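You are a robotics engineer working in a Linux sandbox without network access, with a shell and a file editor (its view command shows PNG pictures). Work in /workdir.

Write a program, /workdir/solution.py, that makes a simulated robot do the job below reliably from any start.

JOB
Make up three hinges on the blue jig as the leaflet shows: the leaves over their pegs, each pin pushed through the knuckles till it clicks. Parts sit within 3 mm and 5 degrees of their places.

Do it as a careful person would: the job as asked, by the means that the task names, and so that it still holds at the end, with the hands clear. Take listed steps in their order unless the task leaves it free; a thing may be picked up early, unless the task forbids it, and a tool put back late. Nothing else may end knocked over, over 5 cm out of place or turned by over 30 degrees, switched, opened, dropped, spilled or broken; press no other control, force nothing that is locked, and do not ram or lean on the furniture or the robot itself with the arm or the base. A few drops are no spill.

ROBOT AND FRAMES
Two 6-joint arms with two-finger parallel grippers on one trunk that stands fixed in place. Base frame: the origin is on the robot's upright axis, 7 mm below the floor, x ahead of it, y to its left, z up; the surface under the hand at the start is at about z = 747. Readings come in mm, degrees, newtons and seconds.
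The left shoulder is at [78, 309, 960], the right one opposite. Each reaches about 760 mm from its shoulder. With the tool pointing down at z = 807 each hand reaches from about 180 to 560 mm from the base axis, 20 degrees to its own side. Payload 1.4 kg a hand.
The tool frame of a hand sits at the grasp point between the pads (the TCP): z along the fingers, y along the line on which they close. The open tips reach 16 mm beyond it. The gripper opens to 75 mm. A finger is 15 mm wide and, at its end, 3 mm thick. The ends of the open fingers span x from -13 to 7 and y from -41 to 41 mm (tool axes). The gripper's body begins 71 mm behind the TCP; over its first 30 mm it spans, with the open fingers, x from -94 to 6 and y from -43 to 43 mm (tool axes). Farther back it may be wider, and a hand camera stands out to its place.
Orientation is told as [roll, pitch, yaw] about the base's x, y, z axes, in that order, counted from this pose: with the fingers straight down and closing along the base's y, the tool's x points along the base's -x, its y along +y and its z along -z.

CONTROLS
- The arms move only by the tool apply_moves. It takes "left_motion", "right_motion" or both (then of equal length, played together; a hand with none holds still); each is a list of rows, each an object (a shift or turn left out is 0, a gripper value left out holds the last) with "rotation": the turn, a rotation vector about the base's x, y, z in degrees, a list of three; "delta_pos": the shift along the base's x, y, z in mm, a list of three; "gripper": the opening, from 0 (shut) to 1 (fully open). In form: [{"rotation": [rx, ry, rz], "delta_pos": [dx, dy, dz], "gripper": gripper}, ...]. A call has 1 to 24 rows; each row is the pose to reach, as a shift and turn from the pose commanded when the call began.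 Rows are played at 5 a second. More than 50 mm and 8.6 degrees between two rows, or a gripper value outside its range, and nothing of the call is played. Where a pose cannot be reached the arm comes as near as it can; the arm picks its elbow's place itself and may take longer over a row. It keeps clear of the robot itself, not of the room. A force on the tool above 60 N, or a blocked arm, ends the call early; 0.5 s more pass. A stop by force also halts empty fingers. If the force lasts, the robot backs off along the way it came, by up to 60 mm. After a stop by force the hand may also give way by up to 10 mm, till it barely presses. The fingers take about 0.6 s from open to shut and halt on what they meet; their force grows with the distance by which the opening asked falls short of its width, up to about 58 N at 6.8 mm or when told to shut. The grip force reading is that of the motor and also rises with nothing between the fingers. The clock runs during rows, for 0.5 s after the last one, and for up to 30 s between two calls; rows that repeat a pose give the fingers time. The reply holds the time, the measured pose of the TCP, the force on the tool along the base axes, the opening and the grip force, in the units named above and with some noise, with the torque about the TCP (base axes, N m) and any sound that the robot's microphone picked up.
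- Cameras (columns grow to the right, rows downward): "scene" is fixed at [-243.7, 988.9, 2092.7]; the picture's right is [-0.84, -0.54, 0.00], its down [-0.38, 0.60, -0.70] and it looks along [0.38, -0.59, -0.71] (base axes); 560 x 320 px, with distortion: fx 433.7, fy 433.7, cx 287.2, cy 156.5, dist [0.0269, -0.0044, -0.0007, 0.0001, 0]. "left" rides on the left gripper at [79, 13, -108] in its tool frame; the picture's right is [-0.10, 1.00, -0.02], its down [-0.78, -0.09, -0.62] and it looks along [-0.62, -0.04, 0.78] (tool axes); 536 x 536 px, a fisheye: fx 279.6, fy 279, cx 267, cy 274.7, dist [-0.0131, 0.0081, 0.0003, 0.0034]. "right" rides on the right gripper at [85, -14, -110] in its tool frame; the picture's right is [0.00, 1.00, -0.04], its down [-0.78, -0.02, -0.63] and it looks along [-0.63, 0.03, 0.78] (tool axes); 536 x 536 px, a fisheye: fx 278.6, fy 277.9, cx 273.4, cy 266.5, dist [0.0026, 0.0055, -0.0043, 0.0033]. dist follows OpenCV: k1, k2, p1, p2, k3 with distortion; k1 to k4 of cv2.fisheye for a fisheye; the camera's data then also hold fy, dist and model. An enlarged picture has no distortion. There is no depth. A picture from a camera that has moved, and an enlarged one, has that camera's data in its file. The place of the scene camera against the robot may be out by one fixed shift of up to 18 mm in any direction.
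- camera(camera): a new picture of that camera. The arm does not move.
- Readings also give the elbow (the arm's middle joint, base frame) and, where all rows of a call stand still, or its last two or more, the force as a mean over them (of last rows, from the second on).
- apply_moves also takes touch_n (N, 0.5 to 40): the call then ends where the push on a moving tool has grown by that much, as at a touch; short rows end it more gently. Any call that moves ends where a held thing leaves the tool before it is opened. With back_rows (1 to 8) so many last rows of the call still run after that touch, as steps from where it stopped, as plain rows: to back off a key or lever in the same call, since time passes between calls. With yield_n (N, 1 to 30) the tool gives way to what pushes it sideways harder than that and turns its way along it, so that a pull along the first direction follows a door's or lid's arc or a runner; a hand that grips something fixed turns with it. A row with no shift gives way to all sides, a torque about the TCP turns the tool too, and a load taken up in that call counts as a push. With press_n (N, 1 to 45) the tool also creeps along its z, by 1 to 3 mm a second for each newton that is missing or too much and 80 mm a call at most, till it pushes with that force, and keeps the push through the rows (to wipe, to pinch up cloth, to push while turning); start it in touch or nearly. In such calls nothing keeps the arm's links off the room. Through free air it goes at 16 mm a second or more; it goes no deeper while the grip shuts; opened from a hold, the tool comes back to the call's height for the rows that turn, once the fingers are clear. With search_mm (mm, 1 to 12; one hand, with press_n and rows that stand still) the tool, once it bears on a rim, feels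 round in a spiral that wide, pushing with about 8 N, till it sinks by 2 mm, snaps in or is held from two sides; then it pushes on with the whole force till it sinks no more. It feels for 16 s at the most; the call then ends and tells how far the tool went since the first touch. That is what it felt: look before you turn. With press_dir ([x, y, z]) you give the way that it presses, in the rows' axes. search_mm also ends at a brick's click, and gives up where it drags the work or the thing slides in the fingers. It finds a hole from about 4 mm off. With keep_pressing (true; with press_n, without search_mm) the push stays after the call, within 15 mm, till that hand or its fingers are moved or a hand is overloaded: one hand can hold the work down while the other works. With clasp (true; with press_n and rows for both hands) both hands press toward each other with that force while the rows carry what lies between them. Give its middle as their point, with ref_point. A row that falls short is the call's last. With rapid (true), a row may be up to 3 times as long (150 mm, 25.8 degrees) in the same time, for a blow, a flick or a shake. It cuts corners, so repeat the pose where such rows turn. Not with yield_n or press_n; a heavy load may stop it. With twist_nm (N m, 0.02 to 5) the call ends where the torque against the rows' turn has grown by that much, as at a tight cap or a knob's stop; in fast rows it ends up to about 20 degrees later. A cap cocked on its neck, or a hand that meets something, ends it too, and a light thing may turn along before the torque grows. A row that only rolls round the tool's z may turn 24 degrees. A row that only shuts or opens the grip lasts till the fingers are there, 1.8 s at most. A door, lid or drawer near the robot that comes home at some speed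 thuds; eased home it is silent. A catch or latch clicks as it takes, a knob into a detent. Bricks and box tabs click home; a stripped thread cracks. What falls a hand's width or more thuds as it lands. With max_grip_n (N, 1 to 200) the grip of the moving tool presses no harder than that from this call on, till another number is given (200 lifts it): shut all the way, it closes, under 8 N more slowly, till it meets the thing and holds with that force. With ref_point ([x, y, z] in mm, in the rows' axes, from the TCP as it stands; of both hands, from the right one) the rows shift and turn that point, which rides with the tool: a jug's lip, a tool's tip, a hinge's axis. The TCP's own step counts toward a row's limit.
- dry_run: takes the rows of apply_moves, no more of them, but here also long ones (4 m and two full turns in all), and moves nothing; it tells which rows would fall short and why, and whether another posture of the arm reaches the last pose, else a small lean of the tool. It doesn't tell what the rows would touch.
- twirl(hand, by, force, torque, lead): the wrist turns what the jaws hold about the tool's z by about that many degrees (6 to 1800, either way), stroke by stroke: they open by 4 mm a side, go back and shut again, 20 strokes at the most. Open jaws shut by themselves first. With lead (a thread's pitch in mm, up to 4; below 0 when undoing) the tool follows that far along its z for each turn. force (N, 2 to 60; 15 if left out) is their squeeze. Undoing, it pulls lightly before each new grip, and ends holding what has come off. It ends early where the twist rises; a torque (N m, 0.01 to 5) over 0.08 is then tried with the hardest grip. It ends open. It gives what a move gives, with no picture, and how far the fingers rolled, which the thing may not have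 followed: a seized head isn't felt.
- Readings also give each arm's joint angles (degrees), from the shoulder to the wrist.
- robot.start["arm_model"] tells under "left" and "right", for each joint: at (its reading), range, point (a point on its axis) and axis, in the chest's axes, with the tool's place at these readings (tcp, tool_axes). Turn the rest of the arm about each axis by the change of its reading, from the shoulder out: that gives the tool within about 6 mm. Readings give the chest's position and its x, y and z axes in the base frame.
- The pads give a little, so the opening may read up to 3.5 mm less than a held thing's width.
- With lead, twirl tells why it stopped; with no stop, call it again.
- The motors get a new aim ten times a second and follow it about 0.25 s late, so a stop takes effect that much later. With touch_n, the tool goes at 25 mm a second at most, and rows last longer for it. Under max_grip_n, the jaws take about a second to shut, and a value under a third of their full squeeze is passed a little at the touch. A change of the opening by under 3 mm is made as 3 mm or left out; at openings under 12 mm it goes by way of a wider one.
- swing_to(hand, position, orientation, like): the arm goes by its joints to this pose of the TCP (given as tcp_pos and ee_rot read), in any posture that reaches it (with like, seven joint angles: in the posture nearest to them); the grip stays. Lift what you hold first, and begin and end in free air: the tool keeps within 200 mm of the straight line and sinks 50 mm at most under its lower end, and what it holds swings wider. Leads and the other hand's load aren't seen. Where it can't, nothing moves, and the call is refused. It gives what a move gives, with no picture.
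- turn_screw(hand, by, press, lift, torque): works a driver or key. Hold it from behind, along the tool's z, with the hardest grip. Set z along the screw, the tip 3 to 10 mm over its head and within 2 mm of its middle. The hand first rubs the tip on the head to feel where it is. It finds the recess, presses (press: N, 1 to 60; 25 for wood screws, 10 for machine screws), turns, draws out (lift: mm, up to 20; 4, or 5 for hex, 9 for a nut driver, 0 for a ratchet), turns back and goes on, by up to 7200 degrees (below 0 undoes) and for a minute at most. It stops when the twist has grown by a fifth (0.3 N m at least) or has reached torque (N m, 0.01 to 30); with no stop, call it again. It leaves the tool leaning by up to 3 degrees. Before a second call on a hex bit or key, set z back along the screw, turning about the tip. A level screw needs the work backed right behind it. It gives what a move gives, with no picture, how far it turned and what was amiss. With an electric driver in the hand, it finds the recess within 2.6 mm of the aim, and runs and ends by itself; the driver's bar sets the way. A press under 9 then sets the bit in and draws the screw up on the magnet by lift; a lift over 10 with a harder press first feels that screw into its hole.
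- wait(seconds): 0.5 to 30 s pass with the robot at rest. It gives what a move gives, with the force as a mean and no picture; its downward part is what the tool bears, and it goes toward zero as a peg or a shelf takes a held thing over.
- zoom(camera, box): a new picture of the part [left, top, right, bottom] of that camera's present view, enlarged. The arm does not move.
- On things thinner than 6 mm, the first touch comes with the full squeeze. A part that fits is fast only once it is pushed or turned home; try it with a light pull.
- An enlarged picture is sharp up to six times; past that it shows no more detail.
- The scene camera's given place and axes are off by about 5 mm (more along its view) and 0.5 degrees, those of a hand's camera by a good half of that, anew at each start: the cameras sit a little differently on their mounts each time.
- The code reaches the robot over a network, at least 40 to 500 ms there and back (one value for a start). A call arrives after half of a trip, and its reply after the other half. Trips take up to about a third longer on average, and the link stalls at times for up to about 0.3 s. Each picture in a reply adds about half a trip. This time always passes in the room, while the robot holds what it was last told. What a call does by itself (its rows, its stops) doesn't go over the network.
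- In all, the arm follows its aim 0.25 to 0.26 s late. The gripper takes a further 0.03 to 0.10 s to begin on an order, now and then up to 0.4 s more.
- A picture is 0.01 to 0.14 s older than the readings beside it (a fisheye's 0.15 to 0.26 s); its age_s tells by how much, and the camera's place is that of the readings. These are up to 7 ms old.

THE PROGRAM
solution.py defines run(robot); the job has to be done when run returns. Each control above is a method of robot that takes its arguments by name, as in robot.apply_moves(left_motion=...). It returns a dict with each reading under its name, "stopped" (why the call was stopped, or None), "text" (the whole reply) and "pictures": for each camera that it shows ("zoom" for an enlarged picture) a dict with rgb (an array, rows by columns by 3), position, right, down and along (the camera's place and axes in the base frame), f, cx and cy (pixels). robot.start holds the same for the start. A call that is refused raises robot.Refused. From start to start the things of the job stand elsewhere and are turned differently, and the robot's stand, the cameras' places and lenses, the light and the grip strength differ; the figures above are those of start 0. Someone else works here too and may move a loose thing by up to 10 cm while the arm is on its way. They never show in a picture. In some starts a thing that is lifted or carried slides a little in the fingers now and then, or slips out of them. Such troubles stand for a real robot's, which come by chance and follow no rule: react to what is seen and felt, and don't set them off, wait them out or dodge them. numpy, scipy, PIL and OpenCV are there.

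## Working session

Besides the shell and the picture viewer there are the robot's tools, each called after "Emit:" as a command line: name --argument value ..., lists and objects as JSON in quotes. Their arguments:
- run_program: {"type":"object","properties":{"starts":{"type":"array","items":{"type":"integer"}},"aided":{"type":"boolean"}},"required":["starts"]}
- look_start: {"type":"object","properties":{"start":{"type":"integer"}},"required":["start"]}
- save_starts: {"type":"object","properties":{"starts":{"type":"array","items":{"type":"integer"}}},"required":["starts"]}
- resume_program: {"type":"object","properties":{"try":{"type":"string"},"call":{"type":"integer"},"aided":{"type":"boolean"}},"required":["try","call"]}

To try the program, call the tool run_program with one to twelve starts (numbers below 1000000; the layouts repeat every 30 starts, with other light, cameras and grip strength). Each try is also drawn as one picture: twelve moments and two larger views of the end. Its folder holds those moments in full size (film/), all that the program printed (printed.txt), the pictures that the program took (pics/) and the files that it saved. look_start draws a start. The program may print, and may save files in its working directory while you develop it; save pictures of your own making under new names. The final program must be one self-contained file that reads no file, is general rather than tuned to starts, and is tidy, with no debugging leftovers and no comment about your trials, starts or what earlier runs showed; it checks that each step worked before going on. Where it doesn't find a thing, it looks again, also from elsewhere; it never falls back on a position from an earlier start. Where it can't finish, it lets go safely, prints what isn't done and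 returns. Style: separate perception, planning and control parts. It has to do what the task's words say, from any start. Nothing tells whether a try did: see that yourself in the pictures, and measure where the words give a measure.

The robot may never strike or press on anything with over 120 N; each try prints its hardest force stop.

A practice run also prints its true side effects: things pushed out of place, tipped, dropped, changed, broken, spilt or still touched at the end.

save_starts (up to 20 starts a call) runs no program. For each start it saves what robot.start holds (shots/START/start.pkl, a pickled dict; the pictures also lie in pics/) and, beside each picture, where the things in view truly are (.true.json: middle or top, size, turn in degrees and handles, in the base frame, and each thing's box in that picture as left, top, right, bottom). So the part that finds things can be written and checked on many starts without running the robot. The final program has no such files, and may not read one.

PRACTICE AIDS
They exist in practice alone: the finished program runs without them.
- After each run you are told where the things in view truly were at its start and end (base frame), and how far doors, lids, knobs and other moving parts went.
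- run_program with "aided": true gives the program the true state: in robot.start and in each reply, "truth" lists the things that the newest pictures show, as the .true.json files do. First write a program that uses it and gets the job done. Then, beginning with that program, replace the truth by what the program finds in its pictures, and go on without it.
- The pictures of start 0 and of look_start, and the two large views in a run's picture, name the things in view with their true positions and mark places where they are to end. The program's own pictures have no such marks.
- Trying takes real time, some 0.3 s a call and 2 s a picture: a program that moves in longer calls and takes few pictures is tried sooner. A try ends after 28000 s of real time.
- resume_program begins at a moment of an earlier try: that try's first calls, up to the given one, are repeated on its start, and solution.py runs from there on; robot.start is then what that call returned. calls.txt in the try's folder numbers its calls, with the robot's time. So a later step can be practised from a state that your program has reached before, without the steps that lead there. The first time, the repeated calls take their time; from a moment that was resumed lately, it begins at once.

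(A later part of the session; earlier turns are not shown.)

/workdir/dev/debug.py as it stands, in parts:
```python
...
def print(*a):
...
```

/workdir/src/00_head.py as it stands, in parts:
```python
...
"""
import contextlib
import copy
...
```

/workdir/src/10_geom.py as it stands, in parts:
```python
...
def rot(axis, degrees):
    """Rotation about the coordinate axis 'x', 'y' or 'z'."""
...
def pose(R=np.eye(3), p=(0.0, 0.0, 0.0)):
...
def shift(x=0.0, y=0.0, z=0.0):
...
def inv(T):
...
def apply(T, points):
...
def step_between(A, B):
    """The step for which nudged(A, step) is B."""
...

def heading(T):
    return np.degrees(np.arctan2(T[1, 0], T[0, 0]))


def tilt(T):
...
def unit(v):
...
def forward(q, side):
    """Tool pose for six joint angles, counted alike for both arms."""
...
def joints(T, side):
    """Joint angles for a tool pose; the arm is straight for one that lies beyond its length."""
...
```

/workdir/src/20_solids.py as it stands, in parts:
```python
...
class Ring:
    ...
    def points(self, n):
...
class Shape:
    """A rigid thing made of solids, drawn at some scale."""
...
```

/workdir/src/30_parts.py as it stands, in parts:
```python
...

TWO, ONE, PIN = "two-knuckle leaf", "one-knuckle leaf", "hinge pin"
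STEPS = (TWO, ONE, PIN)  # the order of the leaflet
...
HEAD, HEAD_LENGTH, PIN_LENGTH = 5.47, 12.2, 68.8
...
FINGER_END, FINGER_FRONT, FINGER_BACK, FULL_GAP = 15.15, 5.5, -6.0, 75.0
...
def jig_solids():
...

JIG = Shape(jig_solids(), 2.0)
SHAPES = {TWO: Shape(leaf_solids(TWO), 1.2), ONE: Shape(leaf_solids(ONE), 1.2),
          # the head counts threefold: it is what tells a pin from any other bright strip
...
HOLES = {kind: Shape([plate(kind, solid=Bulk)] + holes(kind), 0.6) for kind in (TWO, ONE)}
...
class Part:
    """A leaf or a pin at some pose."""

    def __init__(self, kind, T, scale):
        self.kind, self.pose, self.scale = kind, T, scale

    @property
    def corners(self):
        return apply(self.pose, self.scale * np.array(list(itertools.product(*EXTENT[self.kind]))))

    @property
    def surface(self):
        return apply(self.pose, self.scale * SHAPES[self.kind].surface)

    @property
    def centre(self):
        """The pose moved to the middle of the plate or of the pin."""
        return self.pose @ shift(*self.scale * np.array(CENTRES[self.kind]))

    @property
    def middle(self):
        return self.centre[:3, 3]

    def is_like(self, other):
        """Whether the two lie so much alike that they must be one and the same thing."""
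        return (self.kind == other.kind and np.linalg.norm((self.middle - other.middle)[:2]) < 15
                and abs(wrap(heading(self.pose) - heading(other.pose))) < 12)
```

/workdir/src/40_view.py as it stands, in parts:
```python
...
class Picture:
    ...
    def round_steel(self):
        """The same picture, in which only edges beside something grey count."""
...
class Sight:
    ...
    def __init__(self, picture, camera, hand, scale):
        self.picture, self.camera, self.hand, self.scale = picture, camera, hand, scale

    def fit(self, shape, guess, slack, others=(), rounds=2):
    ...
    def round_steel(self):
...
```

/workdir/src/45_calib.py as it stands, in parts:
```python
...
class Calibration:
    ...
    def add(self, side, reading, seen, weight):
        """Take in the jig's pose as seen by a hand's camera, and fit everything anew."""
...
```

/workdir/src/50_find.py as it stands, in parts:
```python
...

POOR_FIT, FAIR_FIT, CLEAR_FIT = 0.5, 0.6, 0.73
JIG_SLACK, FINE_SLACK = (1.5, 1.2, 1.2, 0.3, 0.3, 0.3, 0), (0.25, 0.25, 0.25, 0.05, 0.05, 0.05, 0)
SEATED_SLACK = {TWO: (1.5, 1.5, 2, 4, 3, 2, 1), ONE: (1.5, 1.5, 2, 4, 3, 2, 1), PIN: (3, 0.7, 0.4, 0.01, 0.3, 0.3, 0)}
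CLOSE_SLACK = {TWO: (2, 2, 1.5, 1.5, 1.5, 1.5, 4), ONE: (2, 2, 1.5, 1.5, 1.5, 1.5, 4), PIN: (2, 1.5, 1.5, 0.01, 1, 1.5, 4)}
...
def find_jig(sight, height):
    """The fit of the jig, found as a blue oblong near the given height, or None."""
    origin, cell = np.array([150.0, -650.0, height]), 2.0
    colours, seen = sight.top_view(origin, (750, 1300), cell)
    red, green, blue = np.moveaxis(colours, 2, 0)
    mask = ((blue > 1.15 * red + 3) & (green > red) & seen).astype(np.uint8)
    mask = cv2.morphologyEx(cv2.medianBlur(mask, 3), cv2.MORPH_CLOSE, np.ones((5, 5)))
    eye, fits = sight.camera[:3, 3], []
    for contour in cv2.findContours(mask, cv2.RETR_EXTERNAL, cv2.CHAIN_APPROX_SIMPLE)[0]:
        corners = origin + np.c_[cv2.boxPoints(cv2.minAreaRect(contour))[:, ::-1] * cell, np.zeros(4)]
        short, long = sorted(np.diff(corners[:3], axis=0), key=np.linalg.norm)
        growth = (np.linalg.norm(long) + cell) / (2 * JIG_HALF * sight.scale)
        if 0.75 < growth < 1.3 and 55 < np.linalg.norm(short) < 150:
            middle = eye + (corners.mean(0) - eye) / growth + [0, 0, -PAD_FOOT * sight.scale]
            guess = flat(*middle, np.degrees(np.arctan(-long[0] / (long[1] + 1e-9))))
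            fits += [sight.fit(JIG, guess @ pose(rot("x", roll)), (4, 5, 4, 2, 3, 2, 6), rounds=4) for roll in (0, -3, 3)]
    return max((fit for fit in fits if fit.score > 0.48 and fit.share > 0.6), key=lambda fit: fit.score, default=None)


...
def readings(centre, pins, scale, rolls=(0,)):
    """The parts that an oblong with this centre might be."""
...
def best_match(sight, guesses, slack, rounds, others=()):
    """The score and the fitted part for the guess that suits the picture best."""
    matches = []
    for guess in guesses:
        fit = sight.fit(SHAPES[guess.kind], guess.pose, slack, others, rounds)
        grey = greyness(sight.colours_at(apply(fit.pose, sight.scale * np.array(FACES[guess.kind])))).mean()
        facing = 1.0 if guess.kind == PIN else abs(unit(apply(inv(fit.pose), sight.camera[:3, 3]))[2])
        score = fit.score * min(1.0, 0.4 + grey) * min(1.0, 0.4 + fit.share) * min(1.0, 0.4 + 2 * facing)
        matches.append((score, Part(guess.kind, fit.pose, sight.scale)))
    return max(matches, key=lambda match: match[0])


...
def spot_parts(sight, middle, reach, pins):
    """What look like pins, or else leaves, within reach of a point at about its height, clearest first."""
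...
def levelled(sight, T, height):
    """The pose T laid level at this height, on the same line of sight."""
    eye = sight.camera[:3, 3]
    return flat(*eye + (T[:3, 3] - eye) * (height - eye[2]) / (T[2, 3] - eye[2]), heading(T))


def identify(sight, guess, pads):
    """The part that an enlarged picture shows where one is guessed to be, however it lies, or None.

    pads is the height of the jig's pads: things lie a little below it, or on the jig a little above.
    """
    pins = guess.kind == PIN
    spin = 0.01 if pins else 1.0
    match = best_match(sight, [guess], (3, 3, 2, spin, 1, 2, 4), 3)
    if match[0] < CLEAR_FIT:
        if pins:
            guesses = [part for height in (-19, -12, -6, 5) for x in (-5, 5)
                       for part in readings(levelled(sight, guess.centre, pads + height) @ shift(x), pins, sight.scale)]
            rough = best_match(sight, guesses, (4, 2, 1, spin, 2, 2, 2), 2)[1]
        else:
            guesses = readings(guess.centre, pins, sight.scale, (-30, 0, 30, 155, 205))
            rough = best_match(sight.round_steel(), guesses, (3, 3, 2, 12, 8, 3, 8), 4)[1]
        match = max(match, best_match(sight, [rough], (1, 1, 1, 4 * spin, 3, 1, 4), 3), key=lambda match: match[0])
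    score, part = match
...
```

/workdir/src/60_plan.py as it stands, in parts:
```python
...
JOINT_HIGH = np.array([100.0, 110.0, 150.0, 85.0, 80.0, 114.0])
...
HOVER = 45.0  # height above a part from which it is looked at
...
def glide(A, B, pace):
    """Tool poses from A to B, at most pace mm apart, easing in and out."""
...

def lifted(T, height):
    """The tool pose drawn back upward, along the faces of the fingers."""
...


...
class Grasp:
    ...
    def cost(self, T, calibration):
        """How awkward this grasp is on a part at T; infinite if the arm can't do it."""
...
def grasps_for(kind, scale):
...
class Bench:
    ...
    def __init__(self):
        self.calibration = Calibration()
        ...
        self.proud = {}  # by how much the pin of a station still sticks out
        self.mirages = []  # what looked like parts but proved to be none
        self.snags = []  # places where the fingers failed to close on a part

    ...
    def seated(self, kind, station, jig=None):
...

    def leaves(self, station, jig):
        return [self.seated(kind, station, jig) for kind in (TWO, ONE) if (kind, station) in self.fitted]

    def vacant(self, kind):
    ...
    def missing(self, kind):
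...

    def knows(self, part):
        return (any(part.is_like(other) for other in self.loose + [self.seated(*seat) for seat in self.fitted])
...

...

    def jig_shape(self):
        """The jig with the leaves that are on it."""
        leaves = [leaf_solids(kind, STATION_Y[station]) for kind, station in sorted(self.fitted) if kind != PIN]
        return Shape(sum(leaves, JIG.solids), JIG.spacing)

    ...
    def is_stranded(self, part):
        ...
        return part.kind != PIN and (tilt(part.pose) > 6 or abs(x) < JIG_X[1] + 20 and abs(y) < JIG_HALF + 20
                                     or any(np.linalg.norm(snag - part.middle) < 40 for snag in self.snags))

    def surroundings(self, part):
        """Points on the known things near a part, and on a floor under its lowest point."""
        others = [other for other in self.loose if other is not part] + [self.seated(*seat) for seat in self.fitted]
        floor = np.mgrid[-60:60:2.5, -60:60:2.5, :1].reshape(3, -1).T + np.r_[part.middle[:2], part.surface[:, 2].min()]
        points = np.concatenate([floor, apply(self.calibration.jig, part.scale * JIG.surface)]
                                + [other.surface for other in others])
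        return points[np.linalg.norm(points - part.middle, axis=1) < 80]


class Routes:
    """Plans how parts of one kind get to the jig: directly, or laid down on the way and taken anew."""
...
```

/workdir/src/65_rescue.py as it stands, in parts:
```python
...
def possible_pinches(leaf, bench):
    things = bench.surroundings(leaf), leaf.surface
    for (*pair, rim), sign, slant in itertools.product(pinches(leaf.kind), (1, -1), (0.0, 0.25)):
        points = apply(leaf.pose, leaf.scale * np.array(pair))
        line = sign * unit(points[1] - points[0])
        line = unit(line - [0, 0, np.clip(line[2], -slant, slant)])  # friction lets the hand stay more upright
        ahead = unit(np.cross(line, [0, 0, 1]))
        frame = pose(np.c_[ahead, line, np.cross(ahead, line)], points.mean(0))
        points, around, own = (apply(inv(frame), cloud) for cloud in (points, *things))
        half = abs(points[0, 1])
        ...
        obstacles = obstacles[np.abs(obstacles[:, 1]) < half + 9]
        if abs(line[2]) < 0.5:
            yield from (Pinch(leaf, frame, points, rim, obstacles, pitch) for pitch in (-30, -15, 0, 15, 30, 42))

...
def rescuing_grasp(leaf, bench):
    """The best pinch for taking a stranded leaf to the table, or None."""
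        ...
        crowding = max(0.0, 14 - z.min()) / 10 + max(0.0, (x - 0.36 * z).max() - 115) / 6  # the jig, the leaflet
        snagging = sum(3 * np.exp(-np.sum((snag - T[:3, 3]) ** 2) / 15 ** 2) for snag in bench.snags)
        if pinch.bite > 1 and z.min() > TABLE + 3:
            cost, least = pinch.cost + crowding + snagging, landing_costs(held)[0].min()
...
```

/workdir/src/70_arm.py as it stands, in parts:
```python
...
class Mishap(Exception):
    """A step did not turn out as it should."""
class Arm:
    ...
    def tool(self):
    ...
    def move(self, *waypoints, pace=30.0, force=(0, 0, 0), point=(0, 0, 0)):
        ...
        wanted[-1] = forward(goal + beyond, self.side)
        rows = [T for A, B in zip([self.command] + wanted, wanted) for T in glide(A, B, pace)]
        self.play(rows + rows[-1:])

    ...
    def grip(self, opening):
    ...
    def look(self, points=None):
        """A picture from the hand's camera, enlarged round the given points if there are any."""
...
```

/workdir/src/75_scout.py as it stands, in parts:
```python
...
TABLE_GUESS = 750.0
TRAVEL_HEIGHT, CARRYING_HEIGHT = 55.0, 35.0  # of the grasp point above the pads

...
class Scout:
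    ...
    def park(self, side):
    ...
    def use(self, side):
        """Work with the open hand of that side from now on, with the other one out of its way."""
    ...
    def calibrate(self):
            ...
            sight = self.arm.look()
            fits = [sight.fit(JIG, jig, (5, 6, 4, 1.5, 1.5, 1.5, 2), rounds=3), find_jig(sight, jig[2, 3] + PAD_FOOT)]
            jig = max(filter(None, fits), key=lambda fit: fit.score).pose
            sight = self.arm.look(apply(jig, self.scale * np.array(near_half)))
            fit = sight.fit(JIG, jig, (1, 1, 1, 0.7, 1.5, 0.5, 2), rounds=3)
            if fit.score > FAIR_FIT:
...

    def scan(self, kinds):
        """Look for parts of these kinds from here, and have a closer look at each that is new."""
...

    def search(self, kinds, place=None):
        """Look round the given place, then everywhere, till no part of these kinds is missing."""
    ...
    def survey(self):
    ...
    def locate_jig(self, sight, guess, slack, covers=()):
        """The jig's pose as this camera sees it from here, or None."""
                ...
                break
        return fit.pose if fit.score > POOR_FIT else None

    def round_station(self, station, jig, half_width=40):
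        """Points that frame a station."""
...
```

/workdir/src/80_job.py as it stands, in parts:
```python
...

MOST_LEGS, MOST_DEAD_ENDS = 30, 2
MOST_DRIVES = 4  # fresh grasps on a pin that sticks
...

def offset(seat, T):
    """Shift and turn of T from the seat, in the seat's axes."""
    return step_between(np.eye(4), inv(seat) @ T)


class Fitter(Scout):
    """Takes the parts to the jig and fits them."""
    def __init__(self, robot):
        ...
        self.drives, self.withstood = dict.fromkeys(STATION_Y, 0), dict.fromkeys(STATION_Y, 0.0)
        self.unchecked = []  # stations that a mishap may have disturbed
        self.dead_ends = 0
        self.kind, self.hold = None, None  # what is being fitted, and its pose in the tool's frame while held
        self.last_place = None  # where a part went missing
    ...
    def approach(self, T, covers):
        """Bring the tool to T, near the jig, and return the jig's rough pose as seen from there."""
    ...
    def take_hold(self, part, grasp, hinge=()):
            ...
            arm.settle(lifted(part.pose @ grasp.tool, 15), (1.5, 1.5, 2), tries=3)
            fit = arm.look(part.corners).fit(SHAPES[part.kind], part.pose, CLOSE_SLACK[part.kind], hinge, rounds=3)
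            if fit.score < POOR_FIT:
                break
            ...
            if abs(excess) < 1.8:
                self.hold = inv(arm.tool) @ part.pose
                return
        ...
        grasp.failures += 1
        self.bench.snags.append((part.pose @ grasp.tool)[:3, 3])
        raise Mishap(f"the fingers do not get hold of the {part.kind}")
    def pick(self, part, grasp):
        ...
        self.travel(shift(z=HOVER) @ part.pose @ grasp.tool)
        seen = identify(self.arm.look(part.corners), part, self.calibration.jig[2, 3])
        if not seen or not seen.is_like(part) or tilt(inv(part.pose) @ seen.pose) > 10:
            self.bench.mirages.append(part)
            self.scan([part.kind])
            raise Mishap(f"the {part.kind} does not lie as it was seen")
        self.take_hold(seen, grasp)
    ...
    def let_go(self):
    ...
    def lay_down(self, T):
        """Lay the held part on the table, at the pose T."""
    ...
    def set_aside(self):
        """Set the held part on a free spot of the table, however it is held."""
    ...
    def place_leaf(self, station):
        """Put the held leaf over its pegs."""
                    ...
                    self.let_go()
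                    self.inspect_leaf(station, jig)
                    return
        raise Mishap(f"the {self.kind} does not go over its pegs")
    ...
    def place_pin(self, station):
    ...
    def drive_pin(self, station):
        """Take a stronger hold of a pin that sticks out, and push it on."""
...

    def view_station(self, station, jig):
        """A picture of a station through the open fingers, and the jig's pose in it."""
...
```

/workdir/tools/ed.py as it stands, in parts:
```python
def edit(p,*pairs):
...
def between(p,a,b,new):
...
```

View /tmp/m.png

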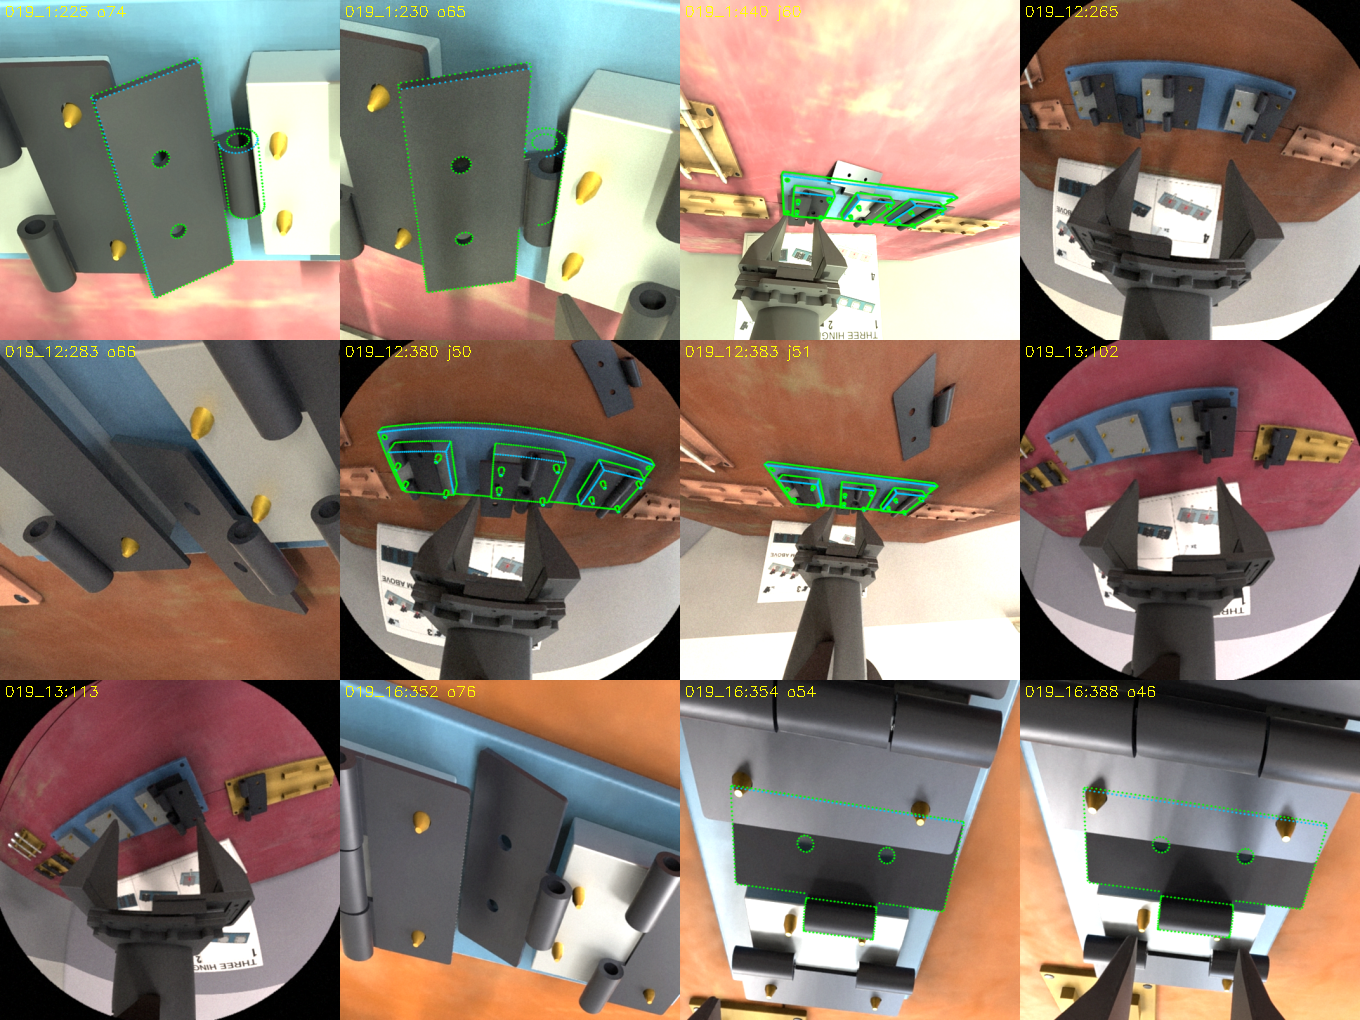

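```bash
cd /workdir && python - <<'EOF'
exec(open('tools/ed.py').read())
edit('src/30_parts.py',('''TWO, ONE, PIN = "two-knuckle leaf", "one-knuckle leaf", "hinge pin"''','''TWO, ONE, PIN, JIG = "two-knuckle leaf", "one-knuckle leaf", "hinge pin", "jig"'''),
("""JIG = Shape(jig_solids(), 2.0)
SHAPES = {TWO:""","""SHAPES = {JIG: Shape(jig_solids(), 2.0), TWO:"""),
('''"""A leaf or a pin at some pose."""''','''"""A leaf, a pin or the jig at some pose."""'''))
between('src/30_parts.py',"    def is_like(",None,'''    def looks_like(self, other, eye, within=12.0):
        """Whether the two, seen from the eye, lie so much alike that they must be one and the same thing."""
        apart = np.linalg.norm(np.cross(other.middle - eye, unit(self.middle - eye)))
        return self.kind == other.kind and apart < within and abs(self.pose[:3, 0] @ other.pose[:3, 0]) > 0.97


''')
edit('src/40_view.py',("""        self.picture, self.camera, self.hand, self.scale = picture, camera, hand, scale
""","""        self.picture, self.camera, self.eye, self.hand, self.scale = picture, camera, camera[:3, 3], hand, scale
"""))
edit('src/50_find.py',("sight.fit(JIG, guess @ pose(rot(\"x\", roll)), (4, 5, 4, 2, 3, 2, 6), rounds=4) for roll in (0, -3, 3)]",
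"sight.fit(SHAPES[JIG], guess @ pose(rot(\"x\", roll)), (4, 5, 4, 2, 3, 2, 6), rounds=4)\n                     for roll in (0, -3, 3)]"),
("eye, fits = sight.camera[:3, 3], []","eye, fits = sight.eye, []"),("apply(inv(fit.pose), sight.camera[:3, 3])","apply(inv(fit.pose), sight.eye)"),("    eye = sight.camera[:3, 3]\n","    eye = sight.eye\n"))
between('src/50_find.py',"def identify(",None,'''def identify(sight, guess, pads, covers=()):
    """The part that an enlarged picture shows where one is guessed to be, however it lies, or None.

    pads is the height of the jig's pads: things lie a little below it, or on the jig a little above.
    """
    pins = guess.kind == PIN
    spin = 0.01 if pins else 1.0
    score, part = best_match(sight, [guess], (3, 3, 2, spin, 1, 2, 4), 3, covers)
    if score < CLEAR_FIT:
        if pins:
            guesses = [part for height in (-19, -12, -6, 5) for x in (-5, 5)
                       for part in readings(levelled(sight, guess.centre, pads + height) @ shift(x), pins, sight.scale)]
            rough = best_match(sight, guesses, (4, 2, 1, spin, 2, 2, 2), 2)[1]
        else:
            guesses = readings(guess.centre, pins, sight.scale, (-30, 0, 30, 155, 205))
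            rough = best_match(sight.round_steel(), guesses, (3, 3, 2, 12, 8, 3, 8), 4)[1]
        other_score, other = best_match(sight, [rough], (1, 1, 1, 4 * spin, 3, 1, 4), 3, covers)
        if other_score > score + 0.02:
            score, part = other_score, other
    return part if score > (FAIR_FIT + POOR_FIT) / 2 and abs(part.middle[2] - pads) < 32 else None


def shows_holes(sight, leaf):
    return sight.fit(HOLES[leaf.kind], leaf.pose, FINE_SLACK, rounds=1).score > 0.4


''')
edit('src/50_find.py',("POOR_FIT, FAIR_FIT, CLEAR_FIT = 0.5, 0.6, 0.73","FAINT_FIT, POOR_FIT, FAIR_FIT, CLEAR_FIT = 0.4, 0.5, 0.6, 0.73"))
edit('src/60_plan.py',("""def lifted(""",'''def wrist_detour(A, B, side):
    """Tool poses to pass between A and B if gliding straight would take the wrist out of its range."""
    if all(joints(T, side)[3] < JOINT_HIGH[3] and abs(joints(T, side)[5]) < JOINT_HIGH[5] for T in glide(A, B, 30)):
        return []
    start, way = joints(A, side), joints(B, side) - joints(A, side)
    shares = np.linspace(0, 1, int(np.abs(way).max() / 40) + 2)[1:-1]
    return [pose(forward(start + share * way, side)[:3, :3], (A + share * (B - A))[:3, 3]) for share in shares]


def lifted('''),
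("        self.mirages = []","        self.unchecked = set()  # stations whose parts may have been disturbed\n        self.mirages = []"),
("sum(leaves, JIG.solids), JIG.spacing","sum(leaves, SHAPES[JIG].solids), SHAPES[JIG].spacing"),
("""        others = [other for other in self.loose if other is not part] + [self.seated(*seat) for seat in self.fitted]
""",""),
("""        points = np.concatenate([floor, apply(self.calibration.jig, part.scale * JIG.surface)]
                                + [other.surface for other in others])
""","""        points = np.concatenate([floor] + [other.surface for other in self.loose + self.built() if other is not part])
"""))
between('src/60_plan.py',"    def knows(","    def jig_shape(",'''    def step(self):
        """The kind of part that is to be fitted next, or None."""
        return next((kind for kind in STEPS if self.vacant(kind)), None)

    def built(self):
        """The jig and what has been fitted on it."""
        return [Part(JIG, self.calibration.jig, self.calibration.scale)] + [self.seated(*seat) for seat in self.fitted]

    def covers(self, part):
        """What may hide some of a loose part; set a little low, so that a small error does not bury the part."""
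        return [Part(other.kind, shift(z=-3) @ other.pose, other.scale) for other in self.built()
                if np.linalg.norm(other.surface - part.middle, axis=1).min() < 45]

    def knows(self, part, eye):
        return (any(part.looks_like(other, eye) for other in self.loose)
                or any(part.looks_like(self.seated(*seat), eye, 12 if part.kind == PIN else 5) for seat in self.fitted)
                or sum(part.looks_like(other, eye) for other in self.mirages) > 3)

    def note(self, part):
        """Take note of a part that has been found: a loose one, a leaf on its pegs or a pin in a hinge."""
        for station in self.vacant(part.kind):
            off = offset(self.seat(part.kind, station), part.pose)
            if part.kind == PIN:
                tip = apply(inv(self.seat(PIN, station)) @ part.pose, (PIN_LENGTH * part.scale, 0, 0))
                in_place = 3 < tip[0] < 85 and np.hypot(*tip[1:]) < 5 and len(self.leaves(station)) == 2
            else:
                in_place = np.abs(off).max() < 3 and self.rejects[part.kind, station] < 3
            if in_place:
                self.fitted.add((part.kind, station))
                self.unchecked.add(station)
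                return
        self.loose.append(part)

    def reject(self, kind, station):
        self.fitted.discard((kind, station))
        self.rejects[kind, station] += 1

    def unsettle(self, place):
        """Doubt everything that may have been disturbed round this place."""
        self.loose = [part for part in self.loose if np.linalg.norm((part.middle - place)[:2]) > 110]
        self.unchecked |= {station for _, station in self.fitted
                           if np.linalg.norm(self.seat(TWO, station)[:2, 3] - place[:2]) < 170}

    def doubt(self, kind):
        """Forget the loose parts of this kind, so that they are looked for anew."""
        self.mirages += [part for part in self.loose if part.kind == kind]
        self.loose = [part for part in self.loose if part.kind != kind]

''')
edit('src/60_plan.py',("def leaves(self, station, jig):","def leaves(self, station, jig=None):"),
("        self.mirages = []","        self.rejects = collections.Counter()  # how often each fitted part has failed its check\n        self.mirages = []"))
edit('src/00_head.py',("import contextlib","import collections\nimport contextlib"))
edit('src/10_geom.py',("def heading(",'''def offset(seat, T):
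    """Shift and turn of T from the seat, in the seat's axes."""
    return step_between(np.eye(4), inv(seat) @ T)


def heading('''))
edit('src/65_rescue.py',("(1, -1), (0.0, 0.25)):","(1, -1), (0, -13, 13)):"),
("""        line = unit(line - [0, 0, np.clip(line[2], -slant, slant)])  # friction lets the hand stay more upright
        ahead = unit(np.cross(line, [0, 0, 1]))
        frame = pose(np.c_[ahead, line, np.cross(ahead, line)], points.mean(0))
""","""        ahead = unit(np.cross(line, [0, 0, 1]))
        frame = pose(np.c_[ahead, line, np.cross(ahead, line)] @ rot("x", slant), points.mean(0))
"""),("if abs(line[2]) < 0.5:","if abs(frame[2, 1]) < 0.65:"),("pinch.bite > 1 and","pinch.bite > 0 and"))
edit('src/70_arm.py',("""        rows = [T for A, B in zip([self.command] + wanted, wanted) for T in glide(A, B, pace)]
""","""        wanted = [T for A, B in zip([self.command] + wanted, wanted) for T in wrist_detour(A, B, self.side) + [B]]
        rows = [T for A, B in zip([self.command] + wanted, wanted) for T in glide(A, B, pace)]
"""))
edit('src/75_scout.py',("fits = [sight.fit(JIG, jig, (5, 6, 4, 1.5, 1.5, 1.5, 2), rounds=3), find_jig","fits = [sight.fit(SHAPES[JIG], jig, (5, 6, 4, 1.5, 1.5, 1.5, 2), rounds=3),\n                    find_jig"),
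("sight.fit(JIG, jig, (1, 1,","sight.fit(SHAPES[JIG], jig, (1, 1,"),("return fit.pose if fit.score > POOR_FIT else None","return fit.pose if fit.score > FAINT_FIT else None"))
between('src/75_scout.py',"    def scan(","    def search(",'''    def examine(self, guess):
        """A close picture of what is guessed to be a part, and the part that it shows, or None."""
        sight = self.arm.look(guess.corners)
        return sight, identify(sight, guess, self.calibration.jig[2, 3], self.bench.covers(guess))

    def scan(self, kinds):
        """Look for parts of these kinds from here, and have a closer look at each that is new."""
        bench, sight, jig = self.bench, self.arm.look(), self.calibration.jig
        for pins, height in [(False, -11), (True, -11)] + [(False, 6)] * bool(bench.fitted or bench.rejects):
            wanted = [kind for kind in kinds if (kind == PIN) == pins and bench.missing(kind)]
            guesses = spot_parts(sight, np.r_[self.arm.tool[:2, 3], jig[2, 3] + height], 170, pins) if wanted else []
            new = (guess for guess in guesses if any(map(bench.missing, wanted))
                   and not bench.knows(guess, sight.eye) and offset(jig, guess.centre)[0] < FARTHEST)
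            for guess in itertools.islice(new, 5):
                close, part = self.examine(guess)
                if (part and bench.missing(part.kind) and not bench.knows(part, sight.eye)
                        and (pins or shows_holes(close, part))):
                    bench.note(part)

''')
edit('src/75_scout.py',("TRAVEL_HEIGHT, CARRYING","FARTHEST = 150.0  # behind the jig's middle: what is seen beyond is print on the leaflet\nTRAVEL_HEIGHT, CARRYING"))
between('src/80_job.py',"def offset(","class Fitter","")
edit('src/80_job.py',("MOST_LEGS, MOST_DEAD_ENDS = 30, 2","MOST_ACTIONS, MOST_MISHAPS, MOST_DEAD_ENDS = 150, 30, 4"),
("        self.unchecked = []  # stations that a mishap may have disturbed\n",""),
("# what is being fitted, and its pose","# the kind of part in hand, and its pose"),("frame while held","frame"),
("""            fit = arm.look(part.corners).fit(SHAPES[part.kind], part.pose, CLOSE_SLACK[part.kind], hinge, rounds=3)
            if fit.score < POOR_FIT:""","""            covers = hinge or self.bench.covers(part)
            fit = arm.look(part.corners).fit(SHAPES[part.kind], part.pose, CLOSE_SLACK[part.kind], covers, rounds=3)
            if fit.score < POOR_FIT:"""),
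("self.hold = inv(arm.tool) @ part.pose","self.kind, self.hold = part.kind, inv(arm.tool) @ part.pose"),
("""        seen = identify(self.arm.look(part.corners), part, self.calibration.jig[2, 3])
        if not seen or not seen.is_like(part) or tilt(inv(part.pose) @ seen.pose) > 10:
            self.bench.mirages.append(part)
            self.scan([part.kind])
""","""        sight, seen = self.examine(part)
        if not seen or not seen.looks_like(part, sight.eye, 15) or np.linalg.norm(offset(part.pose, seen.pose)[3:]) > 15:
            self.bench.mirages.append(part)
            self.bench.snags.append(part.pose @ grasp.tool)
"""),
("self.bench.snags.append((part.pose @ grasp.tool)[:3, 3])","self.bench.snags.append(part.pose @ grasp.tool)"),
("self.inspect_leaf(station, jig)\n                    return","self.inspect_leaf(self.kind, station, jig)\n                    return"))
edit('src/60_plan.py',("# places where the fingers failed to close on a part","# tool poses at which a part could not be got hold of"),("snag - part.middle","snag[:3, 3] - part.middle"))
edit('src/65_rescue.py',("snagging = sum(3 * np.exp(-np.sum((snag - T[:3, 3]) ** 2) / 15 ** 2) for snag in bench.snags)","snagging = sum((2.5 + snag[:3, 1] @ T[:3, 1]) * np.exp(-np.sum((snag - T)[:3, 3] ** 2) / 15 ** 2)\n                       for snag in bench.snags)"))
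between('src/80_job.py',"    def view_station(",None,'''    def view_station(self, kind, station, jig):
        """A picture of a station's part through the open fingers, and the jig's pose in it."""
        if self.arm.opening < FULL_GAP:
            self.arm.grip(FULL_GAP)
        expected = self.bench.seated(kind, station, jig)
        sight = self.arm.look(np.r_[self.round_station(station, jig, 55), expected.corners])
        seen = self.locate_jig(sight, jig, JIG_SLACK, [expected])
        return sight, jig if seen is None else seen

    def inspect_leaf(self, kind, station, jig):
        """Check that a leaf is in its place at this station."""
        sight, jig = self.view_station(kind, station, jig)
        seat, mates = self.bench.seat(kind, station, jig), self.bench.leaves(station, jig)
        fit = sight.fit(SHAPES[kind], seat, SEATED_SLACK[kind], [leaf for leaf in mates if leaf.kind != kind], rounds=3)
        print("   seated?", round(fit.score, 2), offset(seat, fit.pose).round(1))  #dbg
        if fit.score < POOR_FIT or np.abs(offset(seat, fit.pose)).max() > 2.0:
            self.bench.reject(kind, station)
            raise Mishap(f"the {kind} of the {station} hinge is not in its place")
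        self.bench.fitted.add((kind, station))

    def inspect_pin(self, station, jig):
        """See whether the pin of this station is in its bore, and by how much it sticks out."""
        sight, jig = self.view_station(PIN, station, jig)
        seat = self.bench.seat(PIN, station, jig)
        guesses = [Part(PIN, seat @ shift(-out), self.scale) for out in range(0, 71, 7)]
        score, pin = best_match(sight, guesses, SEATED_SLACK[PIN], 2, self.bench.leaves(station, jig))
        print("   seated?", round(score, 2), offset(seat, pin.pose).round(1))  #dbg
        self.bench.proud.pop(station, None)
        if score < FAINT_FIT or np.hypot(*offset(seat, pin.pose)[1:3]) > 4:
            self.bench.reject(PIN, station)
            raise Mishap(f"the pin of the {station} hinge is not in its bore")
        if offset(seat, pin.pose)[0] < (-3.0 if station in self.clicks else -1.5):
            self.bench.proud[station] = -offset(seat, pin.pose)[0]

    def review(self, station):
        """Go and check again what was fitted at a station."""
        seat = self.bench.seat(TWO, station)
        grasp = min(grasps_for(TWO, self.scale),
                    key=lambda grasp: grasp.cost(seat, self.calibration) + (grasp.side != self.arm.side))
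        self.use(grasp.side)
        jig = self.approach(seat @ shift(-15, 0, HOVER) @ grasp.tool, [])
        if (PIN, station) in self.bench.fitted:
            self.inspect_pin(station, jig)
        else:
            for leaf in self.bench.leaves(station):
                self.inspect_leaf(leaf.kind, station, jig)

    def recover(self):
        """After a mishap, get the hand empty and clear of everything."""
        if self.hold is not None and self.arm.gap > 3:
            self.set_aside()
        elif self.hold is not None or self.arm.opening < FULL_GAP and offset(self.calibration.jig, self.arm.tool)[2] < 20:
            self.let_go()

    # ----- the steps of the leaflet

    def rescue(self):
        """Take a stranded leaf to the table, the uppermost first; False if there is none that can be taken."""
        for leaf in sorted(filter(self.bench.is_stranded, self.bench.loose), key=lambda part: -part.middle[2]):
            grasp = rescuing_grasp(leaf, self.bench)
            if grasp:
                self.pick(leaf, grasp)
                self.set_aside()
                self.bench.unsettle(leaf.middle)
                return True
        return False

    def next_leg(self, kind):
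        """Move one part of this kind onward."""
        if kind not in self.routes:
            self.routes[kind] = Routes(kind, self.bench)
        leg = self.routes[kind].next_leg()
        if leg is None:
            self.dead_ends += 1
            self.bench.doubt(kind)
            return
        part, station, grasp, stop = leg
        self.pick(part, grasp)
        if stop is not None:
            self.lay_down(stop)
        elif kind == PIN:
            self.place_pin(station)
        else:
            self.place_leaf(station)

    def advance(self):
        """Do the next thing that the job needs; False if there is none."""
        self.recover()
        bench, kind = self.bench, self.bench.step()
        sticking = [station for station in bench.proud if self.drives[station] < MOST_DRIVES]
        if bench.unchecked:
            station = min(bench.unchecked)
            bench.unchecked.remove(station)
            self.review(station)
        elif sticking:
            self.drives[sticking[0]] += 1
            self.drive_pin(sticking[0])
        elif kind and self.dead_ends < MOST_DEAD_ENDS:
            self.search([kind])
            if not bench.unchecked and not self.rescue():
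                self.next_leg(kind)
        else:
            return False
        return True

    def work(self):
        """Follow the leaflet, making good what goes wrong on the way."""
        mishaps = 0
        for _ in range(MOST_ACTIONS):
            try:
                if mishaps >= MOST_MISHAPS or not self.advance():
                    return
            except Mishap as mishap:
                print(f"Trying again: {mishap}")
                mishaps += 1
                self.bench.unsettle(self.arm.tool[:3, 3])

    def withdraw(self):
        """Put down what is held and take both hands away."""
        for action in (self.recover, lambda: self.park("left"), lambda: self.park("right")):
            with contextlib.suppress(Mishap):
                action()


def run(robot):
    fitter = Fitter(robot)
    try:
        fitter.survey()
        fitter.work()
    except Mishap as mishap:
        print(f"Giving up: {mishap}")
    fitter.withdraw()
    for kind in STEPS:
        for station in fitter.bench.vacant(kind):
            print(f"Not done: the {kind} of the {station} hinge")
    for station, out in fitter.bench.proud.items():
        print(f"Not done: the pin of the {station} hinge sticks out by {out:.0f} mm")
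''')
EOF
grep -n 'last_place\|is_like' src/*.py; grep -n 'JIG[,) .]' src/*.py dev/debug.py dev/lib.py
```

```text
src/80_job.py:20:        self.last_place = None  # where a part went missing
src/80_job.py:140:        self.last_place = self.lower(T @ self.hold).middle
src/30_parts.py:6:TWO, ONE, PIN, JIG = "two-knuckle leaf", "one-knuckle leaf", "hinge pin", "jig"
src/60_plan.py:169:        return [Part(JIG, self.calibration.jig, self.calibration.scale)] + [self.seated(*seat) for seat in self.fitted]
dev/lib.py:20:        return SHAPES.get(f['name'],JIG)
```

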